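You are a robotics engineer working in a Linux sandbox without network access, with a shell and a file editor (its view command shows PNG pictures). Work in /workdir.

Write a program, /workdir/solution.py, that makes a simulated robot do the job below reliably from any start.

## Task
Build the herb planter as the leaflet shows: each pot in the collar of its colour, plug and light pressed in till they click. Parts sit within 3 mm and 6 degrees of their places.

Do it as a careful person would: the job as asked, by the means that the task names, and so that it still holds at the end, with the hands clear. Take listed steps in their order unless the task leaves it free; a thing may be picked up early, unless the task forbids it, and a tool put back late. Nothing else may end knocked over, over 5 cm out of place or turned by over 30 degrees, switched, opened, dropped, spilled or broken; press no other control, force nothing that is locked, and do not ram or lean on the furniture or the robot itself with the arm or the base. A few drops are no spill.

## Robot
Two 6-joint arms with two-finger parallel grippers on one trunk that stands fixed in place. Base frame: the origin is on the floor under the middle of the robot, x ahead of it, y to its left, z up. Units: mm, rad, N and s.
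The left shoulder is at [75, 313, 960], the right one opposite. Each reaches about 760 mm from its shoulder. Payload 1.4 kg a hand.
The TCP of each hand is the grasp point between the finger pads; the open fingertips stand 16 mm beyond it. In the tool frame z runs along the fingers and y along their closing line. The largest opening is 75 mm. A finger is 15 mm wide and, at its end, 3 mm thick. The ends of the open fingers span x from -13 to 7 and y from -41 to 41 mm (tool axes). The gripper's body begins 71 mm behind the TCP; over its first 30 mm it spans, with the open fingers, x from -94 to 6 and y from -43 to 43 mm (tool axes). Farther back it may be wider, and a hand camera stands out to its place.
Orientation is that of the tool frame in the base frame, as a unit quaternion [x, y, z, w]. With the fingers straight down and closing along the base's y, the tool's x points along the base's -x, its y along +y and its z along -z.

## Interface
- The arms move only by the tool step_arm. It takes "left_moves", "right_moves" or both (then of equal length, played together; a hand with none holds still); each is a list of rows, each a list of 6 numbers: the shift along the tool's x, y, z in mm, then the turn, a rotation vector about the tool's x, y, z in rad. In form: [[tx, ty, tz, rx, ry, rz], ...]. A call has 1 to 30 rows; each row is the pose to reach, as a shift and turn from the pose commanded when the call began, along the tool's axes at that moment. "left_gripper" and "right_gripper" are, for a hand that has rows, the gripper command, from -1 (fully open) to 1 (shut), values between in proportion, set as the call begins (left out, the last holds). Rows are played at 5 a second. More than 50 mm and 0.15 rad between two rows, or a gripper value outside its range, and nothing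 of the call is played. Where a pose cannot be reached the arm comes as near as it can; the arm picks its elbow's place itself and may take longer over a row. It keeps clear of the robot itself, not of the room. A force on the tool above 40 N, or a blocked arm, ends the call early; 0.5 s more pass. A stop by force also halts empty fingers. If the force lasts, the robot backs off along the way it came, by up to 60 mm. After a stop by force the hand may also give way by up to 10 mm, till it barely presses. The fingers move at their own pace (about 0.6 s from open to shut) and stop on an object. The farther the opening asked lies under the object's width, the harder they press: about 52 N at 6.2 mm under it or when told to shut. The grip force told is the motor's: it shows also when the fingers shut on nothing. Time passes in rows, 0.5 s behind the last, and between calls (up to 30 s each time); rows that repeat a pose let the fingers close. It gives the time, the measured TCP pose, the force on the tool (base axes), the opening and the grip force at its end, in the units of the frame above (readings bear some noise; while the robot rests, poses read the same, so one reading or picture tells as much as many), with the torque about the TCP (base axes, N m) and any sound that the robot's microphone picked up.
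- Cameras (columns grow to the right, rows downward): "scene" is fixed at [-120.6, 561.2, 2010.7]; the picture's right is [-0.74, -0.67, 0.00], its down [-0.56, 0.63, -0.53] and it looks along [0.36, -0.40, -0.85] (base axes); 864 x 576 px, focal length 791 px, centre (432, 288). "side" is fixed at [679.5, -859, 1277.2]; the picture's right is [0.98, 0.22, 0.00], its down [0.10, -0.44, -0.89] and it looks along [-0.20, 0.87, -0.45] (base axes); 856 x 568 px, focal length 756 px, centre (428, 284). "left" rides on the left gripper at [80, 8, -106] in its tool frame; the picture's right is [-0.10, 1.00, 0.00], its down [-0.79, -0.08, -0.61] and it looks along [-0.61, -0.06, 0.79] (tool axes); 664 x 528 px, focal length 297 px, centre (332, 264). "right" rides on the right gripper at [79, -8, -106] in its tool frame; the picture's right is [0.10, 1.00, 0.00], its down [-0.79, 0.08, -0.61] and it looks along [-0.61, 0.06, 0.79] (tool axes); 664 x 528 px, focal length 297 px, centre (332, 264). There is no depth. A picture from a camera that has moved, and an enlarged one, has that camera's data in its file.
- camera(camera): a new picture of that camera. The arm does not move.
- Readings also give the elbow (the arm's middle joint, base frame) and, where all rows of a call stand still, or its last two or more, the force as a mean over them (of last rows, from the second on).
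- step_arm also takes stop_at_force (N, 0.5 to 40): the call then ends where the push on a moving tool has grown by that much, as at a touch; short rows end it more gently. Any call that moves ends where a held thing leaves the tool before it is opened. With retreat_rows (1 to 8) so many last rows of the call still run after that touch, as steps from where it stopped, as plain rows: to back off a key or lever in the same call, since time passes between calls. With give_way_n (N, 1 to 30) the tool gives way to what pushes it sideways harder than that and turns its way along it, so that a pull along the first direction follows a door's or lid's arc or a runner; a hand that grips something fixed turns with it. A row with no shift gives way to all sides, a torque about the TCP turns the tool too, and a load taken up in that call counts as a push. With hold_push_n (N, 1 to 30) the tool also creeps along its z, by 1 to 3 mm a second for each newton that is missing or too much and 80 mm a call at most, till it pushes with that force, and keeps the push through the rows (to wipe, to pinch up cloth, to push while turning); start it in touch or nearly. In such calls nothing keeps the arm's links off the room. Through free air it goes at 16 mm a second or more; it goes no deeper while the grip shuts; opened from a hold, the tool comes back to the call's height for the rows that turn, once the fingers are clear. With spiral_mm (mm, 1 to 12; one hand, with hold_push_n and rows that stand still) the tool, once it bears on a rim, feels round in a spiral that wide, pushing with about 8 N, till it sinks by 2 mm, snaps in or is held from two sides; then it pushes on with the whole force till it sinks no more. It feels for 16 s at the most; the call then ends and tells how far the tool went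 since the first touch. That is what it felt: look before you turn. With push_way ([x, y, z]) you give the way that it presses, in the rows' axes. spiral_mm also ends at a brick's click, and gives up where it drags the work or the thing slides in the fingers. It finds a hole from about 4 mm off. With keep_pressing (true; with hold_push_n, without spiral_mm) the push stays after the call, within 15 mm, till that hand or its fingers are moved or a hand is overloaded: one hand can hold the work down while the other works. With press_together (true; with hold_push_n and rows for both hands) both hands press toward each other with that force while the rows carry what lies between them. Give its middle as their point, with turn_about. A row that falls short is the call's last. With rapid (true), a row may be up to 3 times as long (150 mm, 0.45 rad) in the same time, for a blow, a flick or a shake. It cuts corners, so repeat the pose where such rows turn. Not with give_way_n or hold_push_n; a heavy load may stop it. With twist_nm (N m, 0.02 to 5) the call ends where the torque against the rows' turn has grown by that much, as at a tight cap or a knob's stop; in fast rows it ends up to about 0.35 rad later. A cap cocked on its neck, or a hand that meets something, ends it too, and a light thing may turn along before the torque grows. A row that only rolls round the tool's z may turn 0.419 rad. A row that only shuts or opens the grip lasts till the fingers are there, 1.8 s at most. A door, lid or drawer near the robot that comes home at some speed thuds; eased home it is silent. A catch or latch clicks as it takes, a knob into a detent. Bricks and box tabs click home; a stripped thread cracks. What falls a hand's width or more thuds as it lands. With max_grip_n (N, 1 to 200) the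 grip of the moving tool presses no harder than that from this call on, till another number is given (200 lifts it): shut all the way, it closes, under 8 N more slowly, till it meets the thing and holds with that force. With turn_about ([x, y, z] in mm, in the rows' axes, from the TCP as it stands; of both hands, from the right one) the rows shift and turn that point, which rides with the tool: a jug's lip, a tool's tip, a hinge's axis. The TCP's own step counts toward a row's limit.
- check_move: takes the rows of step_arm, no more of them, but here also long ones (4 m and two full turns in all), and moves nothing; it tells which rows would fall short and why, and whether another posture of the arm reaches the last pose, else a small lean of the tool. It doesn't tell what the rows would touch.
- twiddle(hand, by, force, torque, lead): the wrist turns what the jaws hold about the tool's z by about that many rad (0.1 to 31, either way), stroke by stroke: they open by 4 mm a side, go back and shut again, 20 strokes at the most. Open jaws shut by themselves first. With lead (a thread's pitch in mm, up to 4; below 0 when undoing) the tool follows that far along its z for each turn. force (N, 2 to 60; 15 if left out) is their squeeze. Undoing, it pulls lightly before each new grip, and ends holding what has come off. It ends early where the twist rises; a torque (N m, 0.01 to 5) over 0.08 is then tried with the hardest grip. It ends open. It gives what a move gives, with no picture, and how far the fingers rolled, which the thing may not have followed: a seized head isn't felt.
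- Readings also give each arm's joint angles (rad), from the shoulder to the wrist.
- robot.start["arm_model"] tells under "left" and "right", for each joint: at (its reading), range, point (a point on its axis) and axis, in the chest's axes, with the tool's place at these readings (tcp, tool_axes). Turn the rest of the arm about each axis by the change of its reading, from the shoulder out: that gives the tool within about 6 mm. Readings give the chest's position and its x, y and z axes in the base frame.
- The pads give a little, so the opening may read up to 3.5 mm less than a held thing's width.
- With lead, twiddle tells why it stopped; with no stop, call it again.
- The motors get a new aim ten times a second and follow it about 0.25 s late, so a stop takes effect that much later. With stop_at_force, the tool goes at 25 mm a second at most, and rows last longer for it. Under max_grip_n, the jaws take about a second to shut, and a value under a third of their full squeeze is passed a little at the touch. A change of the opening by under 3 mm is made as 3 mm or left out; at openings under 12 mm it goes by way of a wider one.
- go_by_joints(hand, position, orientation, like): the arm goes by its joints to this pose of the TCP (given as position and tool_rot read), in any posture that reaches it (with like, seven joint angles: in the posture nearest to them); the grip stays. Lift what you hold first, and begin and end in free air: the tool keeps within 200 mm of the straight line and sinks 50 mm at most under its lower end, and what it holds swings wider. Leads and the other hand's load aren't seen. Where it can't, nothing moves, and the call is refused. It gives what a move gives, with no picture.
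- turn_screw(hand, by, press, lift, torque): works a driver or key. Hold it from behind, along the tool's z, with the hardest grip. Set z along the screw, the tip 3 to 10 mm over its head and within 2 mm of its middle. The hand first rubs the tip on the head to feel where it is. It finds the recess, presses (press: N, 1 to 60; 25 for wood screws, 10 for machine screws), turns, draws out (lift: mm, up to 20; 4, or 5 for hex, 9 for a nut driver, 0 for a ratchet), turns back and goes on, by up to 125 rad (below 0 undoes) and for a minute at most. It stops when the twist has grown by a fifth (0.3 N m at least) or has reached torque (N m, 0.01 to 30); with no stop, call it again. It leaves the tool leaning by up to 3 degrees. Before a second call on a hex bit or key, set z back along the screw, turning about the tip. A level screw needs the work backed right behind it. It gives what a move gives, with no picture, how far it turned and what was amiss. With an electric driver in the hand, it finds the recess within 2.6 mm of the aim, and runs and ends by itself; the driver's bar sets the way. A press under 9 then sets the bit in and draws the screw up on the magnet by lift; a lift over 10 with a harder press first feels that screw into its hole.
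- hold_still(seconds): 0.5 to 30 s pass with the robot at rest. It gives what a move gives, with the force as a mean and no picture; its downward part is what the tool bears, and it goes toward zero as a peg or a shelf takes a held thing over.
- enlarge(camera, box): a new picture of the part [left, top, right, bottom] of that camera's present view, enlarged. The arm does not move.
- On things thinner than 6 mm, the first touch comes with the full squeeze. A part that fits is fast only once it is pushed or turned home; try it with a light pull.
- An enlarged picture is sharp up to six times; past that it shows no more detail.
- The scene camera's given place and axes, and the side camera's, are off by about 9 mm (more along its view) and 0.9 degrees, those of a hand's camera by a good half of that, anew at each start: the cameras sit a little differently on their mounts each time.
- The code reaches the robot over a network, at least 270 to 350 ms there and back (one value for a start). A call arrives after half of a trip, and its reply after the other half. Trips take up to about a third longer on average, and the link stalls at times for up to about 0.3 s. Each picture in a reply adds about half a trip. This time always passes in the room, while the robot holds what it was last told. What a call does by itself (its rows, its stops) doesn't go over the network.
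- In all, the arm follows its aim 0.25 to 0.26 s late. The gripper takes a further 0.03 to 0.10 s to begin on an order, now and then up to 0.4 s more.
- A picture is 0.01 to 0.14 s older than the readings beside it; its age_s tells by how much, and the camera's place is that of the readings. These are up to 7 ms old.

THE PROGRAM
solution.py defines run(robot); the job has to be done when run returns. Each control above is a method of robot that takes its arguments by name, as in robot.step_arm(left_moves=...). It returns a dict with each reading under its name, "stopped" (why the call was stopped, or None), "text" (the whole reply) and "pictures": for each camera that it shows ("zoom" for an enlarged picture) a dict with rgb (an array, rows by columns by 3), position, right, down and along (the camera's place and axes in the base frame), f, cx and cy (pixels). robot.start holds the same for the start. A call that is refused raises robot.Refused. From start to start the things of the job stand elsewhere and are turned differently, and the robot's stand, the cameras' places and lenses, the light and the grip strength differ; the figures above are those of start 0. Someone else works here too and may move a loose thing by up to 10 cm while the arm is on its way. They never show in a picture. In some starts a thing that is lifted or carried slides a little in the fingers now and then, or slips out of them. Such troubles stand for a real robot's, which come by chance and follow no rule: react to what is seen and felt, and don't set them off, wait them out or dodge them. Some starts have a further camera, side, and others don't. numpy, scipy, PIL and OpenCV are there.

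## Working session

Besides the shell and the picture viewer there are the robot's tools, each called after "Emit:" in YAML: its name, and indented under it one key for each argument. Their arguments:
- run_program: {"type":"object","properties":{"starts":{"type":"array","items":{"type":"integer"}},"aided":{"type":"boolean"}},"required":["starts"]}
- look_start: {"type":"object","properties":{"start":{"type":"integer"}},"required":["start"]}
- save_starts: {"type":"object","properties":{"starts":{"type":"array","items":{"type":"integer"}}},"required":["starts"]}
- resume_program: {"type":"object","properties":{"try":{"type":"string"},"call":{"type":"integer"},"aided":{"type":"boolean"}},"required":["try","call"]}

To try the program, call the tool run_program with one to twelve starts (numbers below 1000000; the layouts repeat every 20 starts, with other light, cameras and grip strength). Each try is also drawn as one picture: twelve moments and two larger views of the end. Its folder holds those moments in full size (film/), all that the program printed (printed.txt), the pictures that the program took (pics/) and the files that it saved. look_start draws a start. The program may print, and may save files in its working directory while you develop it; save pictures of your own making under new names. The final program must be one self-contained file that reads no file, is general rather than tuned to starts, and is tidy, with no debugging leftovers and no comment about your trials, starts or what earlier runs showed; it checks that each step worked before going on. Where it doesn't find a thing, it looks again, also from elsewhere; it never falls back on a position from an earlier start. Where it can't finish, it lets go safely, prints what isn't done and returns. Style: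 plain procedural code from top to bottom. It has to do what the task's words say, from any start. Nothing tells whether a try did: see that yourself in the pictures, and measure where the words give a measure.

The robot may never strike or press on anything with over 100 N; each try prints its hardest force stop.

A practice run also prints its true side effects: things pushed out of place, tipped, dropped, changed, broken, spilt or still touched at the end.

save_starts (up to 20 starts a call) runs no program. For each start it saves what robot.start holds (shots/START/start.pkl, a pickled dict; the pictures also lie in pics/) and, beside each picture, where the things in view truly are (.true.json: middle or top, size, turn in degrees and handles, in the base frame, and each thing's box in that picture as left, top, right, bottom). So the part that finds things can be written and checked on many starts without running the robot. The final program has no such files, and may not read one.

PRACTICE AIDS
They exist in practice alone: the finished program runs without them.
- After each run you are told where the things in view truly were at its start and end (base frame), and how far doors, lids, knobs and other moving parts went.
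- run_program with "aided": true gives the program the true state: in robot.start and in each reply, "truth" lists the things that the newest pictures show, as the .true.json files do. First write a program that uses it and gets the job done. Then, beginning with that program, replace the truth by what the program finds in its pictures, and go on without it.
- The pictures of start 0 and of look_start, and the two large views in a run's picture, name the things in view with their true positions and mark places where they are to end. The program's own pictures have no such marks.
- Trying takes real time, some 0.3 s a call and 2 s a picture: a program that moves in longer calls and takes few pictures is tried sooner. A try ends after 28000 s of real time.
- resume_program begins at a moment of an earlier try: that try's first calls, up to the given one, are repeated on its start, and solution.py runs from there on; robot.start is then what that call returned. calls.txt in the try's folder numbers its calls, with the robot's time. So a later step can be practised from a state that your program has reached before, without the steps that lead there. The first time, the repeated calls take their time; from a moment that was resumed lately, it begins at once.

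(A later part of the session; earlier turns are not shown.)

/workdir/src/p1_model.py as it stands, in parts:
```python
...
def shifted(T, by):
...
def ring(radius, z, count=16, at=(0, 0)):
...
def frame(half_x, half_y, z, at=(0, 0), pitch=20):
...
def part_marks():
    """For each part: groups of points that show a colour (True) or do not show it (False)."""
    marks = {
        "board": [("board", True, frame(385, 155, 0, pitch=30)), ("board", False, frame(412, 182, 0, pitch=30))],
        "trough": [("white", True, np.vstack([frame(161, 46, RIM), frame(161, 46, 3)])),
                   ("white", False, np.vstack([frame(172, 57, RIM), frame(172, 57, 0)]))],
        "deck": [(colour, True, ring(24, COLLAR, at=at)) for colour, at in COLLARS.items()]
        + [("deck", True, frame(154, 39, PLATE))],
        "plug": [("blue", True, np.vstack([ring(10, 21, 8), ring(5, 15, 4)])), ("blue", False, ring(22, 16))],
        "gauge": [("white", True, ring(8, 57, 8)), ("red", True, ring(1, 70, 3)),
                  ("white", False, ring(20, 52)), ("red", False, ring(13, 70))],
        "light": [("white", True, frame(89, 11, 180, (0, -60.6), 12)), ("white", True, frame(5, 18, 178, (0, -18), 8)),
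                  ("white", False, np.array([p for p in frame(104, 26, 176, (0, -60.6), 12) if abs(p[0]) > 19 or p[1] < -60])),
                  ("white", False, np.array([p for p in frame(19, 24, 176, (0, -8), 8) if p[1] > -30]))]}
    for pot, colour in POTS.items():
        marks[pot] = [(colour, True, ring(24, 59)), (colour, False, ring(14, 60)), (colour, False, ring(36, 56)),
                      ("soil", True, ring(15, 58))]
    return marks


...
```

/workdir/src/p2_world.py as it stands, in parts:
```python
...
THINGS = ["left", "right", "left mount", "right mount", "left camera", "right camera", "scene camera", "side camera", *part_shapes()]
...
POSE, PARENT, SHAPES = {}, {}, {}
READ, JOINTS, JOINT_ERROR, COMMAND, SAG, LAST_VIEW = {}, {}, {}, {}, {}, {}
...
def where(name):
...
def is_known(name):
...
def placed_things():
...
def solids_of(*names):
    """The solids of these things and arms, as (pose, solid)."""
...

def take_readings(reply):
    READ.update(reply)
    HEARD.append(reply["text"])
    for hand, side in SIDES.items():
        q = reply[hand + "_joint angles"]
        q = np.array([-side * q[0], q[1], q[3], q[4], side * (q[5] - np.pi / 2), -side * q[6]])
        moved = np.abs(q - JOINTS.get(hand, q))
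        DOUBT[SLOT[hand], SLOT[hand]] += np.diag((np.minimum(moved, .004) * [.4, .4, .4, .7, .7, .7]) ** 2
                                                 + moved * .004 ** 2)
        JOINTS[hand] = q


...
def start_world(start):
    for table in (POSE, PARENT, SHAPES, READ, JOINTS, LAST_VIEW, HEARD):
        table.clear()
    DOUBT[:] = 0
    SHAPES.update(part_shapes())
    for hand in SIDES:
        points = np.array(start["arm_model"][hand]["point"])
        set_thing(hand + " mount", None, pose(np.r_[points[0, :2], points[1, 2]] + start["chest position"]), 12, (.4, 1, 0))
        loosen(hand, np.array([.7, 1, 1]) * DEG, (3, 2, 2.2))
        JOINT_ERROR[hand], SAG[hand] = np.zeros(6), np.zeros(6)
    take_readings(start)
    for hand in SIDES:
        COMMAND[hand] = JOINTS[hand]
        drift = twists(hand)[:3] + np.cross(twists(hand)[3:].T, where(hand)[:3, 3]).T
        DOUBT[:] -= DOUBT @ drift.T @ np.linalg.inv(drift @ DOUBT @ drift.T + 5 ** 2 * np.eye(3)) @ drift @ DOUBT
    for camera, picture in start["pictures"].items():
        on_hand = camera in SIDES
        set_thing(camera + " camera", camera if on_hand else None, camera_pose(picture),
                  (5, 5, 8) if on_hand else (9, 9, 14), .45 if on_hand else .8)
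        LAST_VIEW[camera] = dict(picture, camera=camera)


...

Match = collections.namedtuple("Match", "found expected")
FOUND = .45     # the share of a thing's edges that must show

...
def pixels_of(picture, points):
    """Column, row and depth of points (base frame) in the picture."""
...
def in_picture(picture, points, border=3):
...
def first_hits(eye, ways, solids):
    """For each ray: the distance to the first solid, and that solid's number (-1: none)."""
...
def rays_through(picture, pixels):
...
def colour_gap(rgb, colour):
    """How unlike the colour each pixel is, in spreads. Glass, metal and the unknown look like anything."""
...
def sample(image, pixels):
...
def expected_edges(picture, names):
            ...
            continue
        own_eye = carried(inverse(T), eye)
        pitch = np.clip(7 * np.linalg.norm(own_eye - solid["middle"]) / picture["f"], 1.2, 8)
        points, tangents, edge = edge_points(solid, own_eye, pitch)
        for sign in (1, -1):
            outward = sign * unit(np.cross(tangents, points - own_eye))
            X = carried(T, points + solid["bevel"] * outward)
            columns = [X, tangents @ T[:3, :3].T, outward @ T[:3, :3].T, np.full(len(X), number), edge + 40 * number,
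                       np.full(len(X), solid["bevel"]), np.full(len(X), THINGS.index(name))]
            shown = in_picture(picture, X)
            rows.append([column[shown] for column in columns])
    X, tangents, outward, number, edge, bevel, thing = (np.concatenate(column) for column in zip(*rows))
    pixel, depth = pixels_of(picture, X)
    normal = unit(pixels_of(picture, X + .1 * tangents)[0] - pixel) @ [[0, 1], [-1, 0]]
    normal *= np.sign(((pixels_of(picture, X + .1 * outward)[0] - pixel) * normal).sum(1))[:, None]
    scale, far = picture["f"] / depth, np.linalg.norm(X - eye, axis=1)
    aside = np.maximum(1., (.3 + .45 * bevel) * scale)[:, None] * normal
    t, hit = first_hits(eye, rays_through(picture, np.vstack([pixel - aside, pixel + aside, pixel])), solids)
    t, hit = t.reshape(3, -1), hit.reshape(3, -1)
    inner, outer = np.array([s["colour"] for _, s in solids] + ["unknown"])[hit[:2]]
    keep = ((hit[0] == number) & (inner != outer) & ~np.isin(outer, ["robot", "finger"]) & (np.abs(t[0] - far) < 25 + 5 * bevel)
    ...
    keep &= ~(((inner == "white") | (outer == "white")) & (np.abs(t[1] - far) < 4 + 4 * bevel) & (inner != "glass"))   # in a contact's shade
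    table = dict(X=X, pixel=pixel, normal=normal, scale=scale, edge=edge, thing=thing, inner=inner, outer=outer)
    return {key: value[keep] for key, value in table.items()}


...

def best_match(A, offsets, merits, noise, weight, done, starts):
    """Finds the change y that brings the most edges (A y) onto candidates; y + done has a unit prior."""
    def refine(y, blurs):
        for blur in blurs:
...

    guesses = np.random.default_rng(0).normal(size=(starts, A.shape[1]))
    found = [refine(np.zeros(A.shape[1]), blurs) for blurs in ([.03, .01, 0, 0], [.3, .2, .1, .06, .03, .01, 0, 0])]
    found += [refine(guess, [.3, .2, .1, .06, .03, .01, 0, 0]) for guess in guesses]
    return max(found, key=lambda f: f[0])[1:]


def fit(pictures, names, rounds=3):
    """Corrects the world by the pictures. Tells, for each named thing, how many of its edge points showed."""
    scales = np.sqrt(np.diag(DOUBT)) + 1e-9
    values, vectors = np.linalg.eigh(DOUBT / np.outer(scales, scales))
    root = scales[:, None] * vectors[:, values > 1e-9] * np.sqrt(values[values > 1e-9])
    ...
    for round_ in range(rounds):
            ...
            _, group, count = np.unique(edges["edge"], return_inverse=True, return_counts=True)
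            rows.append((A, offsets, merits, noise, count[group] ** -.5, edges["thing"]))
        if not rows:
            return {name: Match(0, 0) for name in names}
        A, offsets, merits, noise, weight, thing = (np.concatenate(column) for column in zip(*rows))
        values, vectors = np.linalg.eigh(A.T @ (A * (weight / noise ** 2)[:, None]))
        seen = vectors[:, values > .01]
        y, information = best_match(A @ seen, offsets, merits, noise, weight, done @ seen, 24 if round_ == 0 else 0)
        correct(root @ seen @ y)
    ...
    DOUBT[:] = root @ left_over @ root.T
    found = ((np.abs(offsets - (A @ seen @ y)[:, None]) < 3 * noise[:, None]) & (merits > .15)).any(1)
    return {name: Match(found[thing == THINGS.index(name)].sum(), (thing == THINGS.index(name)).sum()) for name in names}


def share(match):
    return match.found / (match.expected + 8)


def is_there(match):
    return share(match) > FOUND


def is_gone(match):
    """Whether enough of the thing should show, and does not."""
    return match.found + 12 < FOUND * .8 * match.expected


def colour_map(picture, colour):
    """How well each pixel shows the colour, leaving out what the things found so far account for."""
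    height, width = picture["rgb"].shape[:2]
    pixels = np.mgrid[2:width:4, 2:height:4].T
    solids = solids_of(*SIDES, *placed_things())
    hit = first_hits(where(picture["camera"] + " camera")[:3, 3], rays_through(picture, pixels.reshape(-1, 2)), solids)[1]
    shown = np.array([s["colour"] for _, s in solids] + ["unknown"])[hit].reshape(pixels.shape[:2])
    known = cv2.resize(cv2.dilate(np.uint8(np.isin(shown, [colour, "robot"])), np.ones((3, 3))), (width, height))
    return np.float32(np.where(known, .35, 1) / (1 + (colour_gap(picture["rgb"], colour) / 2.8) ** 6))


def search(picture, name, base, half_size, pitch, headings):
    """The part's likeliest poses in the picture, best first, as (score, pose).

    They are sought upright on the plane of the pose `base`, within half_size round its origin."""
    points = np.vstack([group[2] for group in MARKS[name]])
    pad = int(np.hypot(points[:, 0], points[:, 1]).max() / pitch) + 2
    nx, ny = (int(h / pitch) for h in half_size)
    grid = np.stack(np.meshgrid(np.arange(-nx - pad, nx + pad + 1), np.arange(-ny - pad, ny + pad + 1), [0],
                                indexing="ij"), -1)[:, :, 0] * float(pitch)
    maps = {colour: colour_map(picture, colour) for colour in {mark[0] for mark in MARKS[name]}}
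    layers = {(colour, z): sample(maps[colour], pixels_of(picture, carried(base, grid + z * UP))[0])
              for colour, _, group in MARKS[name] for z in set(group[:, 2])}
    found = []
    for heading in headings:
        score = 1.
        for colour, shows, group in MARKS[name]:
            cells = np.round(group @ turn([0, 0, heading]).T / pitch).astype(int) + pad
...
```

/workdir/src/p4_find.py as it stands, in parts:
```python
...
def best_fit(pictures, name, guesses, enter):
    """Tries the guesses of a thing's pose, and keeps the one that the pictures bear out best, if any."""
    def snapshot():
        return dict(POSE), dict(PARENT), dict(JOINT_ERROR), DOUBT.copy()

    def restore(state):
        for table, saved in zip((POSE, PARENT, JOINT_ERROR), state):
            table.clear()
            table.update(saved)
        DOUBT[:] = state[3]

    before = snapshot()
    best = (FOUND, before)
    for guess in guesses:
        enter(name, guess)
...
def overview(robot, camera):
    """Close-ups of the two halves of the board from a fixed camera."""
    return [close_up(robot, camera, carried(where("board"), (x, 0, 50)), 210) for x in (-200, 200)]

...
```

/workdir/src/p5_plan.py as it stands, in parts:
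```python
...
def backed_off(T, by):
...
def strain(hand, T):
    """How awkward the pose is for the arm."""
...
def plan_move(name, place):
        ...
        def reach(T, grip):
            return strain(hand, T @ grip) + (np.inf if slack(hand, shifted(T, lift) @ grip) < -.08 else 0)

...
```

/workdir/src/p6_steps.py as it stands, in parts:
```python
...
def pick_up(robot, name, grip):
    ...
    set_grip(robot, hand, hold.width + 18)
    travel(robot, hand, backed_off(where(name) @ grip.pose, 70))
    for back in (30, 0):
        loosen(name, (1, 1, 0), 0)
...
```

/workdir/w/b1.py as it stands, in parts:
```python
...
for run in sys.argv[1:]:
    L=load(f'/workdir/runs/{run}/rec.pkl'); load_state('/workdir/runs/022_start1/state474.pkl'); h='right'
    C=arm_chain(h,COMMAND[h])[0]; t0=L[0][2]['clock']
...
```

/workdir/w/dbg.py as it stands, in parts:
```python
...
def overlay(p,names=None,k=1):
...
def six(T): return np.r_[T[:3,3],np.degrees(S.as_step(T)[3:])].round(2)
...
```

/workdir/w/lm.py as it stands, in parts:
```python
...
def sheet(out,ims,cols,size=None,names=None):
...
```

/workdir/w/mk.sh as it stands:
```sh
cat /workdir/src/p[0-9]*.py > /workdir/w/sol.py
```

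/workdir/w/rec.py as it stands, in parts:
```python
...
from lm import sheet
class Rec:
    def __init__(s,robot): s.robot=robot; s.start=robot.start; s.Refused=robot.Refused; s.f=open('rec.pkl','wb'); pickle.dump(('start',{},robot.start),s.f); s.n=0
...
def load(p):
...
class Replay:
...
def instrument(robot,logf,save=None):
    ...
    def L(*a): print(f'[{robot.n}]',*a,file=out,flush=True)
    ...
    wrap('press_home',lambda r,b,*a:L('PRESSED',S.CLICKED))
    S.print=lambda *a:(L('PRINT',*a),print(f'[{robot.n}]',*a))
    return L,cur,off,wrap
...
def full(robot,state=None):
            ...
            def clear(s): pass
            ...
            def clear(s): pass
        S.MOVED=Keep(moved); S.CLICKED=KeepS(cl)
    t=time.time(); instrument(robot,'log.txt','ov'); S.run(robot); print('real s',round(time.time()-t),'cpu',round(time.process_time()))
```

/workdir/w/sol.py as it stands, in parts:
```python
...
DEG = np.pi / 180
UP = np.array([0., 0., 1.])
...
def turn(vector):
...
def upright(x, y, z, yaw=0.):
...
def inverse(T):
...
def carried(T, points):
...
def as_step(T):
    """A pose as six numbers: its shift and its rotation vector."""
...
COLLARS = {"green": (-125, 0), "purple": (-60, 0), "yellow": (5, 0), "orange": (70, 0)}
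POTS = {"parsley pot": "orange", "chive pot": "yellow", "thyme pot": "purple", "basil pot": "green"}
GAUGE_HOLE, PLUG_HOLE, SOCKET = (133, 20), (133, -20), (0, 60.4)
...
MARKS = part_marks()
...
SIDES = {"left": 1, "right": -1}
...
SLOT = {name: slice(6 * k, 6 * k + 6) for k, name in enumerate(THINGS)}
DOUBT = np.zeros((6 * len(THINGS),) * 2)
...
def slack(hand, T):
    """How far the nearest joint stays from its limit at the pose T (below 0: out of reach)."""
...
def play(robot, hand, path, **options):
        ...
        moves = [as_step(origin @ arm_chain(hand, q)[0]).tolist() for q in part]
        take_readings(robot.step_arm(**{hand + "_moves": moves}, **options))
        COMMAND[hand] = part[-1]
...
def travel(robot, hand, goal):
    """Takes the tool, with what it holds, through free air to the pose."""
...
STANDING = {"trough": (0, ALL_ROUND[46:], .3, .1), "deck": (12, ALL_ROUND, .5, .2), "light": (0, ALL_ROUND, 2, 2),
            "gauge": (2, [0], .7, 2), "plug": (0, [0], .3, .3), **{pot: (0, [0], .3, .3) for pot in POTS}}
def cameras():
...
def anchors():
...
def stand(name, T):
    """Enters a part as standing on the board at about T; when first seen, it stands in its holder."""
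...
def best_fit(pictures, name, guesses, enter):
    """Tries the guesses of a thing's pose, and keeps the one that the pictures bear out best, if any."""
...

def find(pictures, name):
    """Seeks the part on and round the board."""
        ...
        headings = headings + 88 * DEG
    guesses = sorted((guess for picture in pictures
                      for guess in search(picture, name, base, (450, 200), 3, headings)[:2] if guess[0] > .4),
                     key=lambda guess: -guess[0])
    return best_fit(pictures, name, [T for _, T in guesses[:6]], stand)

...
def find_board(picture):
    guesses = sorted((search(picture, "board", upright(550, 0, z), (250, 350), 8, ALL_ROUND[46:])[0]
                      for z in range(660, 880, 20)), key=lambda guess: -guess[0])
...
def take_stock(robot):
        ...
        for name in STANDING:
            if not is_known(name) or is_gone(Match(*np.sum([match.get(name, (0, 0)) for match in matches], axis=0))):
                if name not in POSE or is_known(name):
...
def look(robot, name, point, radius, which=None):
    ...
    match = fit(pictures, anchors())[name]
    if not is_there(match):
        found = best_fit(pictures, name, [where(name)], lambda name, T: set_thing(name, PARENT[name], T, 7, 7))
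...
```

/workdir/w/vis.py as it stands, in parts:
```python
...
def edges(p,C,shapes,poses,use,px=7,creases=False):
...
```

```bash
cd /workdir; python - <<'E'
def sub(f,a,b,n=1):
    s=open(f).read(); assert s.count(a)>=1,(f,a); open(f,'w').write(s.replace(a,b) if n==0 else s.replace(a,b,n))
f='src/p2_world.py'
s=open(f).read()
a=s.index('def share(match):')
s=s[:a]+'''def share(match):
    """The share of the edge points that showed, on the thing's worse side."""
    return min(match[0] / (match[1] + 5))


def is_gone(match):
    """Whether enough of the thing should show, and does not."""
    return any(match[0] + 8 < FOUND * .8 * match[1])


def evidence(picture, colour):
    """A function of points: how well the picture shows the colour there, and whether they are in view.

    What the things found so far account for counts little."""
    height, width = picture["rgb"].shape[:2]
    pixels, eye = np.mgrid[2:width:4, 2:height:4].T, where(picture["camera"] + " camera")[:3, 3]
    solids = solids_of(*SIDES, *placed_things())
    far, hit = first_hits(eye, rays_through(picture, pixels.reshape(-1, 2)), solids)
    shown = np.array([s["colour"] for _, s in solids] + ["unknown"])[hit].reshape(pixels.shape[:2])
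    known = cv2.resize(cv2.dilate(np.uint8(shown == colour), np.ones((3, 3))), (width, height))
    likeness = np.float32(np.where(known, .35, 1) / (1 + (colour_gap(picture["rgb"], colour) / 2.8) ** 6))
    far = cv2.resize(np.float32(np.minimum(far, 9999)).reshape(shown.shape), (width, height), interpolation=cv2.INTER_NEAREST)

    def at(points):
        pixels = pixels_of(picture, points)[0]
        in_view = in_picture(picture, points) & (np.linalg.norm(points - eye, axis=-1) < sample(far, pixels) + 30)
        return np.float32([sample(likeness, pixels) * in_view, in_view])

    return at


def search(pictures, marks, base, half_size, pitch, headings):
    """The poses that best explain the marks' colours in the pictures, best first, as (score, pose).

    They are sought on the plane of the pose `base`, within half_size round its origin."""
    points = np.vstack([group for _, _, group in marks])
    pad = int(np.hypot(points[:, 0], points[:, 1]).max() / pitch) + 2
    nx, ny = (int(h / pitch) for h in half_size)
    grid = np.stack(np.meshgrid(np.arange(-nx - pad, nx + pad + 1), np.arange(-ny - pad, ny + pad + 1), [0],
                                indexing="ij"), -1)[:, :, 0] * float(pitch)
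    layers = {}
    for colour in {mark[0] for mark in marks}:
        views = [evidence(picture, colour) for picture in pictures]
        for z in {z for mark in marks if mark[0] == colour for z in mark[2][:, 2]}:
            shows, count = sum(view(carried(base, grid + z * UP)) for view in views)
            layers[colour, z] = (shows + .03) / (count + .1)
    found = []
    for heading in headings:
        score = 1.
        for colour, shows, group in marks:
            cells = np.round(group @ turn([0, 0, heading]).T / pitch).astype(int) + pad
            mean = sum(layers[colour, z][i:i + 2 * nx + 1, j:j + 2 * ny + 1]
                       for (i, j, _), z in zip(cells, group[:, 2])) / len(group)
            score = score * (mean if shows else 1 - mean)
        for _ in range(3):
            i, j = np.unravel_index(score.argmax(), score.shape)
            found.append((score[i, j] ** (1 / len(marks)), base @ upright((i - nx) * pitch, (j - ny) * pitch, 0, heading)))
            score[max(i - 8, 0):i + 9, max(j - 8, 0):j + 9] = 0
    return sorted(found, key=lambda f: -f[0])
'''
s=s.replace('''Match = collections.namedtuple("Match", "found expected")
''','')
s=s.replace('''Tells, for each named thing, how many of its edge points showed."""''','''

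    Gives for each named thing a match: how many of its edge points showed and how many should
    have (rows), of those that face along its x and along its y (columns)."""''').replace('pictures. \n','pictures.\n')
s=s.replace("Match(0, 0) for name","np.zeros((2, 2)) for name")
s=s.replace('''    return {name: Match(found[thing == THINGS.index(name)].sum(), (thing == THINGS.index(name)).sum()) for name in names}''',
'''    return {name: np.array([[(counted & (thing == THINGS.index(name)) & (facing == axis)).sum() for axis in (0, 1)]
                            for counted in (found, True)]) for name in names}''')
s=s.replace('''count[group] ** -.5, edges["thing"]))''','''count[group] ** -.5, edges["thing"], edges["facing"]))''')
s=s.replace("A, offsets, merits, noise, weight, thing = (","A, offsets, merits, noise, weight, thing, facing = (")
s=s.replace('''np.full(len(X), solid["bevel"]), np.full(len(X), THINGS.index(name))]''','''np.full(len(X), solid["bevel"]), np.full(len(X), THINGS.index(name)), np.abs(outward[:, :2]).argmax(1)]''')
s=s.replace("number, edge, bevel, thing = (","number, edge, bevel, thing, facing = (")
s=s.replace("thing=thing, inner=inner","thing=thing, facing=facing, inner=inner")
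open(f,'w').write(s)
sub('src/p6_steps.py','if not is_there(match):','if share(match) < FOUND:')
f='src/p4_find.py'
sub(f,'''    guesses = sorted((guess for picture in pictures
                      for guess in search(picture, name, base, (450, 200), 3, headings)[:2] if guess[0] > .4),
                     key=lambda guess: -guess[0])
    return best_fit(pictures, name, [T for _, T in guesses[:6]], stand)''','''    guesses = search(pictures, MARKS[name], base, (450, 200), 3, headings)
    return best_fit(pictures, name, distinct(guesses)[:6], stand)''')
sub(f,'''def find(pictures, name):''','''def distinct(guesses):
    """The poses of the guesses that are any good, without those that are much like a better one."""
    kept = []
    for score, T in guesses[:60]:
        if score > .35 and all(np.abs(as_step(inverse(T) @ better) / [12, 12, 12, .15, .15, .15]).max() > 1 for better in kept):
            kept.append(T)
    return kept


def find(pictures, name):''')
sub(f,'search(picture, "board", upright','search([picture], MARKS["board"], upright')
sub(f,'is_gone(Match(*np.sum([match.get(name, (0, 0)) for match in matches], axis=0)))','is_gone(sum(match.get(name, np.zeros((2, 2))) for match in matches))')
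E
sh w/mk.sh; cd w; cat > r6.py <<'E'
import sys,time
from rec import *
from sol import *
TRUE={'trough':(0,30),'deck':(-245,0),'basil pot':(330,-120),'chive pot':(245,-120),'thyme pot':(-350,-125),'parsley pot':(-350,-40),'plug':(250,-45),'gauge':(-350,35),'light':(290,85.5)}
def rep(tag,sh=None):
    o=[]
    for n,t in TRUE.items():
        if not is_known(n): o.append(f'{n[:3]}:--'); continue
        e=np.linalg.norm((inverse(where('board'))@where(n))[:2,3]-t)
        o.append(f'{n[:3]}:{e:.0f}'+(f'/{share(sh[n])*100:.0f}' if sh and n in sh else ''))
    print(tag,' '.join(o),flush=True)
for run in sys.argv[1:]:
    t=time.time(); L=load(f'/workdir/runs/{run}/rec.pkl'); start_world(L[0][2]); it=iter(L[1:])
    def nxt(cam):
        for m,k,r in it:
            if m=='step_arm': take_readings(r); continue
            assert k['camera']==cam,(k,cam)
            return dict(r['pictures']['zoom' if m=='enlarge' else cam],camera=cam)
    assert find_board(nxt('scene'))
    P=[nxt('scene'),nxt('scene')]
    for p in P: fit([p],anchors(),4)
    for n in STANDING: find(P,n)
    rep(run[4:]+' s',fit(P,anchors()) if 0 else None)
    for h in SIDES: fit([nxt(h)],[h])
    for k in range(3):
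        P=[nxt('scene'),nxt('scene')]+[nxt(c) for c in cameras() if c!='scene']
        M=[fit([p],anchors(),4) for p in P]; M={n:sum(m[n] for m in M) for n in M[0]}
        for n in STANDING:
            if n not in M or is_gone(M[n]): print('   find',n,find(P,n))
        rep(f'   {k} {len(P)}',M)
        if all(is_known(n) for n in STANDING): break
    #print(time.time()-t)
E
(python r6.py 028_start{0,3,25,26,27,28} > o1.txt 2>&1 &  python r6.py 028_start{29,30,31,33,34,35} > o2.txt 2>&1; wait); cat o1.txt o2.txt
```

```text
start0 s tro:1 dec:3 bas:3 chi:3 thy:5 par:3 plu:3 gau:5 lig:2
   0 5 tro:2/67 dec:3/52 bas:2/77 chi:3/77 thy:4/64 par:3/58 plu:2/85 gau:4/65 lig:1/67
start3 s tro:0 dec:0 bas:1 chi:0 thy:1 par:-- plu:1 gau:-- lig:3
   find gauge True
   find parsley pot True
   0 5 tro:1/75 dec:2/67 bas:0/78 chi:1/71 thy:2/85 par:2 plu:0/83 gau:2 lig:1/78
start25 s tro:6 dec:5 bas:5 chi:4 thy:4 par:5 plu:5 gau:-- lig:6
   find gauge True
   0 5 tro:6/70 dec:5/57 bas:5/80 chi:5/76 thy:5/72 par:5/55 plu:5/78 gau:4 lig:6/62
start26 s tro:0 dec:1 bas:4 chi:4 thy:2 par:1 plu:4 gau:-- lig:2
   find gauge True
   0 5 tro:1/78 dec:1/61 bas:4/84 chi:4/79 thy:2/72 par:1/56 plu:3/81 gau:0 lig:2/70
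start27 s tro:1 dec:2 bas:5 chi:4 thy:2 par:2 plu:4 gau:-- lig:3
   find gauge True
   0 5 tro:2/61 dec:1/55 bas:4/80 chi:4/83 thy:2/71 par:2/52 plu:4/83 gau:1 lig:2/67
start28 s tro:1 dec:1 bas:4 chi:3 thy:1 par:-- plu:4 gau:-- lig:3
   find gauge True
   find parsley pot True
   0 5 tro:2/66 dec:1/66 bas:4/82 chi:3/73 thy:1/71 par:1 plu:3/83 gau:1 lig:3/72
start29 s tro:0 dec:2 bas:1 chi:1 thy:2 par:2 plu:1 gau:-- lig:1
   find gauge True
   0 5 tro:1/62 dec:2/59 bas:1/76 chi:1/68 thy:2/82 par:2/65 plu:1/82 gau:3 lig:1/74
start30 s tro:1 dec:4 bas:3 chi:3 thy:5 par:4 plu:2 gau:-- lig:2
   find gauge True
   0 5 tro:2/71 dec:3/49 bas:3/72 chi:3/78 thy:4/82 par:4/66 plu:2/82 gau:5 lig:0/74
start31 s tro:1 dec:3 bas:3 chi:3 thy:4 par:3 plu:2 gau:-- lig:--
   find light False
   find gauge True
   0 5 tro:2/69 dec:3/64 bas:2/80 chi:3/80 thy:3/76 par:3/63 plu:2/84 gau:4 lig:--
   find light False
   1 5 tro:2/59 dec:3/79 bas:2/75 chi:2/76 thy:3/80 par:3/72 plu:2/73 gau:4/61 lig:--
   find light False
   2 5 tro:2/92 dec:3/82 bas:2/79 chi:2/73 thy:3/73 par:3/80 plu:1/70 gau:4/44 lig:--
start33 s tro:1 dec:3 bas:1 chi:1 thy:4 par:3 plu:1 gau:5 lig:2
   0 5 tro:2/76 dec:3/47 bas:1/78 chi:1/79 thy:4/67 par:3/54 plu:1/84 gau:4/47 lig:0/79
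start34 s tro:1 dec:2 bas:1 chi:1 thy:3 par:2 plu:1 gau:5 lig:2
   0 5 tro:1/71 dec:2/56 bas:1/75 chi:1/78 thy:3/71 par:2/56 plu:1/75 gau:4/43 lig:1/66
start35 s tro:1 dec:0 bas:0 chi:0 thy:1 par:1 plu:-- gau:-- lig:4
   find gauge True
   find plug True
   0 5 tro:0/78 dec:1/64 bas:0/80 chi:0/80 thy:1/73 par:1/61 plu:0 gau:2 lig:1/65
```

```bash
cd /workdir/w; cat > d2.py <<'E'
import sys
from rec import *
from sol import *
from lm import *
run=sys.argv[1]; name=sys.argv[2]
L=load(f'/workdir/runs/{run}/rec.pkl'); start_world(L[0][2]); it=iter(L[1:])
def nxt(cam):
    for m,k,r in it:
        if m=='step_arm': take_readings(r); continue
        return dict(r['pictures']['zoom' if m=='enlarge' else cam],camera=cam)
find_board(nxt('scene')); P=[nxt('scene'),nxt('scene')]
for p in P: fit([p],anchors(),4)
for n in STANDING: find(P,n)
for h in SIDES: fit([nxt(h)],[h])
P=[nxt('scene'),nxt('scene')]+[nxt(c) for c in cameras() if c!='scene']
for p in P: fit([p],anchors(),4)
G=search(P,MARKS[name],where('board'),(450,200),3,STANDING[name][1])
for s,T in G[:4]: print(round(s,2),six(inverse(where('board'))@T))
T=where('board')@upright(290,85.5,0)
print([(round(s,2),k) for k,(s,U) in enumerate(G) if np.abs(as_step(inverse(T)@U)/[12,12,12,.15,.15,.15]).max()<1][:3])
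stand(name,T); print(fit(P,[name]),six(inverse(where('board'))@where(name)))
ims=[]
for p in P[1:]:
    o=overlay(p,[name]); u=pixels_of(p,carried(where(name),(0,-40,120)))[0].astype(int); r=190 if p['camera']=='scene' else 110
    ims.append(Image.fromarray(o).crop((u[0]-r,u[1]-r,u[0]+r,u[1]+r)))
sheet('a.png',ims,4,380,[p['camera'] for p in P[1:]])
E
python d2.py 028_start31 light
```

```text
0.66 [-444.  129.    0.   -0.    0. -112.]
0.66 [-336.  195.    0.   -0.    0. -104.]
0.66 [-342.  198.    0.   -0.    0. -108.]
0.66 [-444.  126.    0.   -0.    0. -116.]
[]
{'light': array([[ 53, 204],
       [ 91, 314]])} [289.52  84.98   2.33   2.93  -0.16  -0.15]
```

View /workdir/w/a.png

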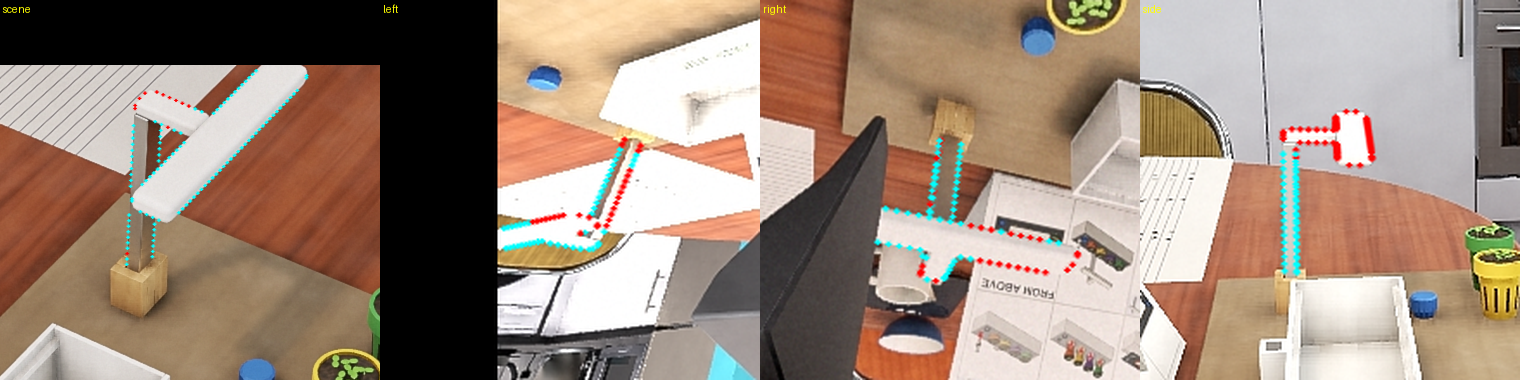

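```bash
cd /workdir; python - <<'E'
def sub(f,a,b,n=1):
    s=open(f).read(); assert s.count(a)>=1,(f,a); open(f,'w').write(s.replace(a,b) if n==0 else s.replace(a,b,n))
f='src/p2_world.py'
sub(f,'''            shows, count = sum(view(carried(base, grid + z * UP)) for view in views)
            layers[colour, z] = (shows + .03) / (count + .1)
''','''            shows, in_view = np.stack([view(carried(base, grid + z * UP)) for view in views], 1)
            layers[colour, z, True] = (shows.sum(0) + .05) / (in_view.sum(0) + .2)
            layers[colour, z, False] = np.maximum((in_view - shows).max(0), .5 * (1 - in_view.max(0)))
''')
sub(f,'''            mean = sum(layers[colour, z][i:i + 2 * nx + 1, j:j + 2 * ny + 1]
                       for (i, j, _), z in zip(cells, group[:, 2])) / len(group)
            score = score * (mean if shows else 1 - mean)
''','''            score = score * sum(layers[colour, z, shows][i:i + 2 * nx + 1, j:j + 2 * ny + 1]
                                for (i, j, _), z in zip(cells, group[:, 2])) / len(group)
''')
sub(f,'FOUND = .45 ','FOUND = .42 ')
sub('src/p4_find.py','(x, 0, 50)), 210) for x in (-200, 200)','(x, 0, 80)), 235) for x in (-210, 210)')
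E
sh w/mk.sh; cd w; (python r6.py 028_start{0,3,25,26,27,28} > o1.txt 2>&1 &  python r6.py 028_start{29,30,31,33,34,35} > o2.txt 2>&1; wait); cat o1.txt o2.txt | cut -c1-110 | grep -v "   0 5 tro.*lig:[0-9]"; python d2.py 028_start31 light;  python d2.py 028_start0 light
```

```text
start0 s tro:1 dec:3 bas:3 chi:3 thy:5 par:3 plu:3 gau:5 lig:2
   find deck False
   find light False
   find gauge False
   find parsley pot False
   find thyme pot False
   0 5 tro:1/46 dec:-- bas:3/28 chi:3/26 thy:-- par:-- plu:3/21 gau:-- lig:--
   find deck False
   find light False
   find gauge False
   find parsley pot False
   find chive pot False
   find thyme pot False
   find basil pot False
   1 5 tro:1/32 dec:-- bas:-- chi:-- thy:-- par:-- plu:2/13 gau:-- lig:--
   find deck True
   find light True
   find gauge False
   find parsley pot True
   find chive pot True
   find thyme pot True
   find basil pot True
   2 5 tro:1/60 dec:3 bas:3 chi:3 thy:4 par:3 plu:2/40 gau:-- lig:6
start3 s tro:0 dec:0 bas:1 chi:0 thy:1 par:-- plu:1 gau:-- lig:3
   find gauge True
   find parsley pot True
start25 s tro:6 dec:5 bas:5 chi:4 thy:4 par:5 plu:5 gau:-- lig:6
   find gauge True
start26 s tro:0 dec:1 bas:4 chi:4 thy:2 par:1 plu:4 gau:-- lig:2
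   find gauge True
start27 s tro:1 dec:2 bas:5 chi:4 thy:2 par:2 plu:4 gau:-- lig:3
   find gauge True
start28 s tro:1 dec:1 bas:4 chi:3 thy:1 par:-- plu:4 gau:-- lig:3
   find gauge True
   find parsley pot True
start29 s tro:0 dec:2 bas:1 chi:1 thy:2 par:2 plu:1 gau:-- lig:1
   find gauge True
start30 s tro:1 dec:4 bas:3 chi:3 thy:5 par:4 plu:2 gau:-- lig:2
   find gauge True
start31 s tro:1 dec:3 bas:3 chi:3 thy:4 par:3 plu:2 gau:-- lig:--
   find light False
   find gauge True
   0 5 tro:2/69 dec:3/64 bas:2/80 chi:3/80 thy:3/76 par:3/63 plu:2/84 gau:4 lig:--
   find light False
   1 5 tro:2/59 dec:3/79 bas:2/75 chi:2/76 thy:3/80 par:3/72 plu:2/73 gau:4/61 lig:--
   find light False
   2 5 tro:2/92 dec:3/82 bas:2/79 chi:2/73 thy:3/73 par:3/80 plu:1/70 gau:4/44 lig:--
start33 s tro:1 dec:3 bas:1 chi:1 thy:4 par:3 plu:1 gau:5 lig:2
start34 s tro:1 dec:2 bas:1 chi:1 thy:3 par:2 plu:1 gau:5 lig:2
start35 s tro:1 dec:0 bas:0 chi:0 thy:1 par:1 plu:0 gau:-- lig:4
   find gauge True
0.87 [216. 153.   0.   0.   0.  28.]
0.87 [231. 132.   0.   0.   0.   4.]
0.87 [219. 153.   0.   0.   0.  24.]
0.87 [171.  15.   0.   0.   0.  88.]
[(np.float32(0.85), 24), (np.float32(0.85), 28)]
{'light': array([[ 53, 204],
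       [ 91, 314]])} [289.52  84.98   2.33   2.93  -0.16  -0.15]
0.8 [-210.  144.    0.    0.   -0.  -92.]
0.8 [-210.  150.    0.   -0.    0.  -88.]
0.8 [-195.  153.    0.   -0.    0.  -84.]
0.8 [-255.  144.    0.    0.   -0. -172.]
[]
{'light': array([[ 22, 126],
       [ 90, 297]])} [286.93  81.86   5.37   2.89   0.02   0.06]
```

```bash
cd /workdir/w; cat > d3.py <<'E'
import sys
from rec import *
from sol import *
from lm import *
run=sys.argv[1]
L=load(f'/workdir/runs/{run}/rec.pkl'); start_world(L[0][2]); it=iter(L[1:])
def nxt(cam):
    for m,k,r in it:
        if m=='step_arm': take_readings(r); continue
        return dict(r['pictures']['zoom' if m=='enlarge' else cam],camera=cam)
find_board(nxt('scene')); P=[nxt('scene'),nxt('scene')]
for p in P: fit([p],anchors(),4)
for n in STANDING: find(P,n)
for h in SIDES: print(h,fit([nxt(h)],[h])[h].ravel())
P=[nxt('scene'),nxt('scene')]+[nxt(c) for c in cameras() if c!='scene']
ims=[]
for p in P:
    if p['camera']!='scene': ims.append(Image.fromarray(overlay(p,anchors())))
    M=fit([p],anchors(),4); print(p['camera'],{n[:4]:(m[0].sum(),m[1].sum()) for n,m in M.items() if m[1].sum()}.__repr__().replace('np.int64',''))
    if p['camera']!='scene': ims.append(Image.fromarray(overlay(p,anchors())))
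sheet('a.png',ims,2,560,['']*6)
E
python d3.py 028_start0
```

```text
left [ 4 84  4 92]
right [ 2 77  4 92]
scene {'boar': ((63), (119)), 'trou': ((66), (70)), 'deck': ((24), (26)), 'plug': ((4), (4))}
scene {'boar': ((135), (209)), 'trou': ((105), (105)), 'plug': ((21), (21)), 'ligh': ((110), (123)), 'chiv': ((65), (75)), 'basi': ((65), (75))}
left {'boar': ((50), (159)), 'trou': ((33), (72)), 'deck': ((40), (280)), 'plug': ((0), (24)), 'gaug': ((0), (30)), 'ligh': ((3), (84)), 'pars': ((2), (53)), 'chiv': ((2), (28)), 'thym': ((3), (52))}
right {'boar': ((15), (195)), 'trou': ((30), (97)), 'deck': ((26), (241)), 'plug': ((0), (16)), 'gaug': ((5), (29)), 'ligh': ((5), (90)), 'pars': ((5), (67)), 'chiv': ((1), (53)), 'thym': ((2), (42)), 'basi': ((4), (52))}
side {'boar': ((84), (175)), 'trou': ((8), (69)), 'deck': ((17), (216)), 'plug': ((3), (20)), 'gaug': ((9), (29)), 'ligh': ((28), (92)), 'pars': ((11), (63)), 'chiv': ((15), (57)), 'thym': ((11), (63)), 'basi': ((17), (54))}
```

View /workdir/w/a.png

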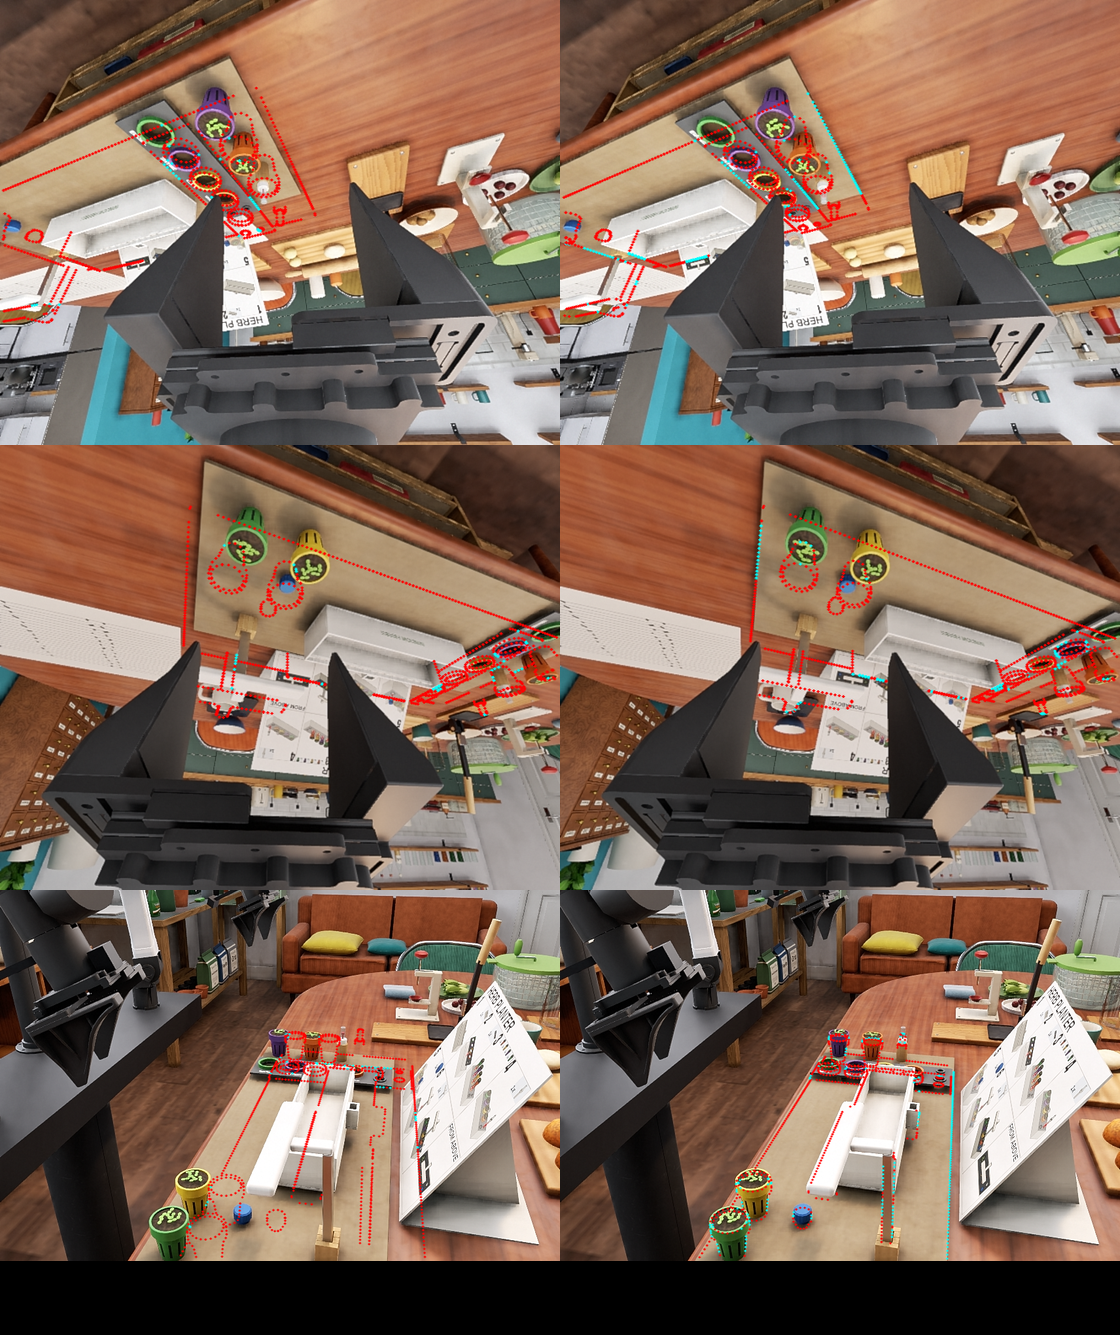

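```bash
cd /workdir/w; cat > d4.py <<'E'
import sys
from rec import *
from sol import *
for run in sys.argv[1:]:
    L=load(f'/workdir/runs/{run}/rec.pkl'); start_world(L[0][2]); it=iter(L[1:])
    def nxt(cam):
        for m,k,r in it:
            if m=='step_arm': take_readings(r); continue
            return dict(r['pictures']['zoom' if m=='enlarge' else cam],camera=cam)
    find_board(nxt('scene')); P=[nxt('scene'),nxt('scene')]
    def rep():
        e=as_step(inverse(upright(550,-70,761,-90*DEG))@where('board'))[:3]; return f"{e.round(0)} sd {np.sqrt(np.diag(DOUBT)[SLOT['board']][:3]).round(0)}"
    a=rep()
    for p in P: fit([p],anchors(),4)
    b=rep()
    for n in ('trough','deck',*POTS): find(P,n)
    print(run[4:],a,b,rep())
E
(python d4.py 028_start{0,3,25,26,27,28} > o1.txt 2>&1 &  python d4.py 028_start{29,30,31,33,34,35} > o2.txt 2>&1; wait); cat o1.txt o2.txt
```

```text
start0 [-10.  30.  11.] sd [13. 12. 13.] [-11.  32.  10.] sd [13. 12. 12.] [-9. 31. 10.] sd [12. 12. 12.]
start3 [-16.   2. -14.] sd [12. 13. 11.] [-16.   2. -14.] sd [11. 12. 11.] [-16.   2. -14.] sd [11. 12. 11.]
start25 [ -5. -12.  -2.] sd [12. 11. 11.] [ -6. -12.  -1.] sd [11. 11. 11.] [ -5. -11.  -0.] sd [11. 11. 11.]
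start26 [-7.  3.  0.] sd [12. 13. 12.] [-7.  2.  0.] sd [12. 13. 12.] [-7.  2.  2.] sd [12. 13. 12.]
start27 [ -4.  12. -16.] sd [12. 13. 12.] [ -4.  12. -20.] sd [12. 13. 12.] [ -5.  12. -16.] sd [12. 13. 12.]
start28 [-19.   4. -14.] sd [11. 12. 12.] [-18.   5. -15.] sd [11. 12. 11.] [-18.   5. -14.] sd [11. 12. 11.]
start29 [ -2.  -7. -12.] sd [11. 11. 12.] [-1. -5. -7.] sd [11. 11. 11.] [ 0. -5. -6.] sd [11. 10. 11.]
start30 [-10.   6.  14.] sd [12. 13. 12.] [-11.   5.  11.] sd [12. 13. 12.] [-10.   6.  17.] sd [12. 13. 12.]
start31 [ 2. 19.  4.] sd [11. 12. 13.] [ 2. 21.  3.] sd [11. 12. 12.] [ 4. 21.  5.] sd [11. 12. 12.]
start33 [-1.  6.  4.] sd [11. 12. 12.] [-1.  6.  3.] sd [11. 12. 12.] [-1.  7.  6.] sd [11. 12. 12.]
start34 [ 8. -1.  7.] sd [11. 12. 12.] [7. 1. 7.] sd [11. 11. 12.] [7. 1. 8.] sd [11. 11. 12.]
start35 [-21.   2. -19.] sd [12. 12. 11.] [-21.   3. -20.] sd [11. 12. 11.] [-21.   2. -20.] sd [11. 12. 11.]
```

```bash
cd /workdir; python - <<'E'
def sub(f,a,b,n=1):
    s=open(f).read(); assert s.count(a)>=1,(f,a); open(f,'w').write(s.replace(a,b) if n==0 else s.replace(a,b,n))
f='src/p2_world.py'
sub(f,'''    guesses = np.random.default_rng(0).normal(size=(starts, A.shape[1]))
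    found = [refine(np.zeros(A.shape[1]), blurs) for blurs in ([.03, .01, 0, 0], [.3, .2, .1, .06, .03, .01, 0, 0])]
    found += [refine(guess, [.3, .2, .1, .06, .03, .01, 0, 0]) for guess in guesses]
''','''    guesses = np.zeros((1, A.shape[1]))
    if widely and A.shape[1] > 1:       # the last two unknowns move the edges most: try them on a grid
        grid = np.mgrid[-3.6:3.7:.2, -3.6:3.7:.2].reshape(2, -1).T
        spread = np.hypot(noise, .1 * np.linalg.norm(A, axis=1) + .3 * np.linalg.norm(A[:, :-2], axis=1))
        misses = np.float32(offsets.T / spread)[:, None] - np.float32(grid @ A[:, -2:].T / spread)
        scores = ((np.float32(merits.T)[:, None] / (1 + misses ** 2)).max(0) @ weight).reshape(37, 37)
        peaks = np.argsort(-(scores * (scores == cv2.dilate(scores, np.ones((3, 3))))).ravel())
        guesses = np.vstack([guesses, np.random.default_rng(0).normal(size=(30, A.shape[1]))])
        guesses[1:19, -2:] = grid[peaks[[0] * 6 + [1] * 3 + list(range(9))]]
        guesses[10:19, :-2] = 0
    found = [refine(guesses[0], [.03, .01, 0, 0])] + [refine(y, [.3, .2, .1, .06, .03, .01, 0, 0]) for y in guesses]
''')
sub(f,'weight, done, starts):','weight, done, widely):')
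sub(f,'24 if round_ == 0 else 0)','round_ == 0)')
sub(f,'''    scales = np.sqrt(np.diag(DOUBT)) + 1e-9
''','''    before, scales = snapshot(), np.sqrt(np.diag(DOUBT)) + 1e-9
''')
sub(f,'''& (merits > .15)).any(1)
''','''& (merits > .15)).any(1)
    if found.mean() < .33:
        restore(before)
''')
sub(f,'''def take_readings(reply):''','''def snapshot():
    return dict(POSE), dict(PARENT), dict(JOINT_ERROR), DOUBT.copy()


def restore(state):
    for table, saved in zip((POSE, PARENT, JOINT_ERROR), state):
        table.clear()
        table.update(saved)
    DOUBT[:] = state[3]


def take_readings(reply):''')
s=open('src/p4_find.py').read()
a=s.index('    def snapshot():'); b=s.index('    before = snapshot()')
open('src/p4_find.py','w').write(s[:a]+s[b:])
E
sh w/mk.sh; cd w; time python d3.py 028_start0
```

```text
left [ 4 84  4 92]
right [ 2 77  4 92]
scene {'boar': ((63), (119)), 'trou': ((66), (70)), 'deck': ((24), (26)), 'plug': ((4), (4))}
scene {'boar': ((135), (209)), 'trou': ((105), (105)), 'plug': ((21), (21)), 'ligh': ((110), (123)), 'chiv': ((65), (75)), 'basi': ((65), (75))}
left {'boar': ((103), (129)), 'trou': ((66), (108)), 'deck': ((173), (277)), 'plug': ((23), (24)), 'gaug': ((22), (30)), 'ligh': ((47), (63)), 'pars': ((46), (52)), 'thym': ((44), (50))}
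right {'boar': ((95), (175)), 'trou': ((46), (108)), 'deck': ((87), (189)), 'plug': ((16), (17)), 'gaug': ((22), (29)), 'ligh': ((67), (92)), 'pars': ((34), (61)), 'chiv': ((46), (51)), 'basi': ((41), (49))}
side {'boar': ((100), (177)), 'trou': ((56), (68)), 'deck': ((141), (209)), 'plug': ((18), (20)), 'gaug': ((22), (29)), 'ligh': ((73), (88)), 'pars': ((31), (63)), 'chiv': ((51), (58)), 'thym': ((46), (63)), 'basi': ((53), (58))}
real	0m9.404s
user	0m13.148s
sys	0m0.468s
```

```bash
cd /workdir; python - <<'E'
def sub(f,a,b,n=1):
    s=open(f).read(); assert s.count(a)>=1,(f,a); open(f,'w').write(s.replace(a,b) if n==0 else s.replace(a,b,n))
sub('src/p1_model.py','''if p[1] > -30]))]}''','''if p[1] > -30]))],
        "gauge holder": [("wood", True, np.vstack([ring(9, 12, 6), ring(9, 28, 6)]))],
        "light holder": [("wood", True, np.vstack([frame(12, 11, 12), frame(13, 12, 30)]))]}''')
sub('src/p4_find.py','''    guesses = search(pictures, MARKS[name], base, (450, 200), 3, headings)
''','''    marks = MARKS[name] + ([] if name + " holder" in POSE else MARKS.get(name + " holder", []))
    guesses = search(pictures, marks, base, (420, 180), 3, headings)
''')
sub('src/p5_plan.py','''            return strain(hand, T @ grip) + (np.inf if slack(hand, shifted(T, lift) @ grip) < -.08 else 0)''',
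'''            above = min(slack(hand, shifted(T, lift) @ grip), slack(hand, backed_off(T @ grip, 45)))
            return strain(hand, T @ grip) if above > -.08 else np.inf''')
sub('src/p6_steps.py','''    travel(robot, hand, backed_off(where(name) @ grip.pose, 70))
''','''    hovers = [backed_off(where(name) @ grip.pose, back) for back in (70, 58, 45)]
    travel(robot, hand, next((T for T in hovers if slack(hand, T) > -.08), hovers[-1]))
''')
E
sh w/mk.sh; cd w; (python r6.py 028_start{0,3,25,26,27,28} > o1.txt 2>&1 &  python r6.py 028_start{29,30,31,33,34,35} > o2.txt 2>&1; wait); cat o1.txt o2.txt | cut -c1-110 | grep -v "   0 5 tro.*lig:[0-9]"
```

```text
start0 s tro:1 dec:3 bas:3 chi:3 thy:5 par:3 plu:3 gau:5 lig:2
start3 s tro:0 dec:0 bas:1 chi:0 thy:1 par:-- plu:1 gau:-- lig:2
   find gauge True
   find parsley pot True
start25 s tro:6 dec:5 bas:5 chi:4 thy:4 par:5 plu:5 gau:-- lig:6
   find gauge True
start26 s tro:0 dec:1 bas:4 chi:4 thy:2 par:1 plu:4 gau:-- lig:2
   find gauge True
start27 s tro:1 dec:2 bas:5 chi:4 thy:2 par:2 plu:4 gau:-- lig:3
   find gauge True
start28 s tro:1 dec:1 bas:4 chi:3 thy:1 par:-- plu:4 gau:-- lig:--
   find light True
   find gauge True
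   find parsley pot True
start29 s tro:0 dec:2 bas:1 chi:1 thy:2 par:2 plu:1 gau:-- lig:1
   find gauge True
start30 s tro:1 dec:4 bas:3 chi:3 thy:5 par:4 plu:2 gau:-- lig:2
   find gauge True
start31 s tro:1 dec:3 bas:3 chi:3 thy:4 par:3 plu:2 gau:-- lig:3
   find gauge True
start33 s tro:1 dec:3 bas:1 chi:1 thy:4 par:3 plu:1 gau:-- lig:2
   find gauge True
start34 s tro:1 dec:2 bas:1 chi:1 thy:3 par:2 plu:1 gau:5 lig:2
start35 s tro:1 dec:0 bas:0 chi:0 thy:1 par:1 plu:0 gau:-- lig:3
   find gauge True
```

```bash
cd /workdir; cat > solution.py <<'E'
import sys; sys.path.insert(0,'/workdir/w')
import rec
def run(robot): rec.full(robot)
E
python - <<'E'
s=open('/workdir/w/rec.py').read()
s=s.replace("S.print=lambda *a:(L('PRINT',*a),print(f'[{robot.n}]',*a))","""seen=[]
    def pr(*a):
        L('PRINT',*a); seen.append(a)
        if len(seen)<5 or 'Trouble' not in a[0]: print(f'[{robot.n}]',*a)
        if len(seen)>=5 and len(set(map(str,seen[-5:])))==1: raise Stop
    S.print=pr""").replace("class Rec:","class Stop(Exception): pass\nclass Rec:")
s=s.replace("S.run(robot); print(","\n    try: S.run(robot)\n    except Stop: print('dev stop')\n    print(")
open('/workdir/w/rec.py','w').write(s)
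E
cd w; python -c "import rec"; cd ..; rm -rf runs/00* runs/01[0-6]*
```

```text
(no output)
```

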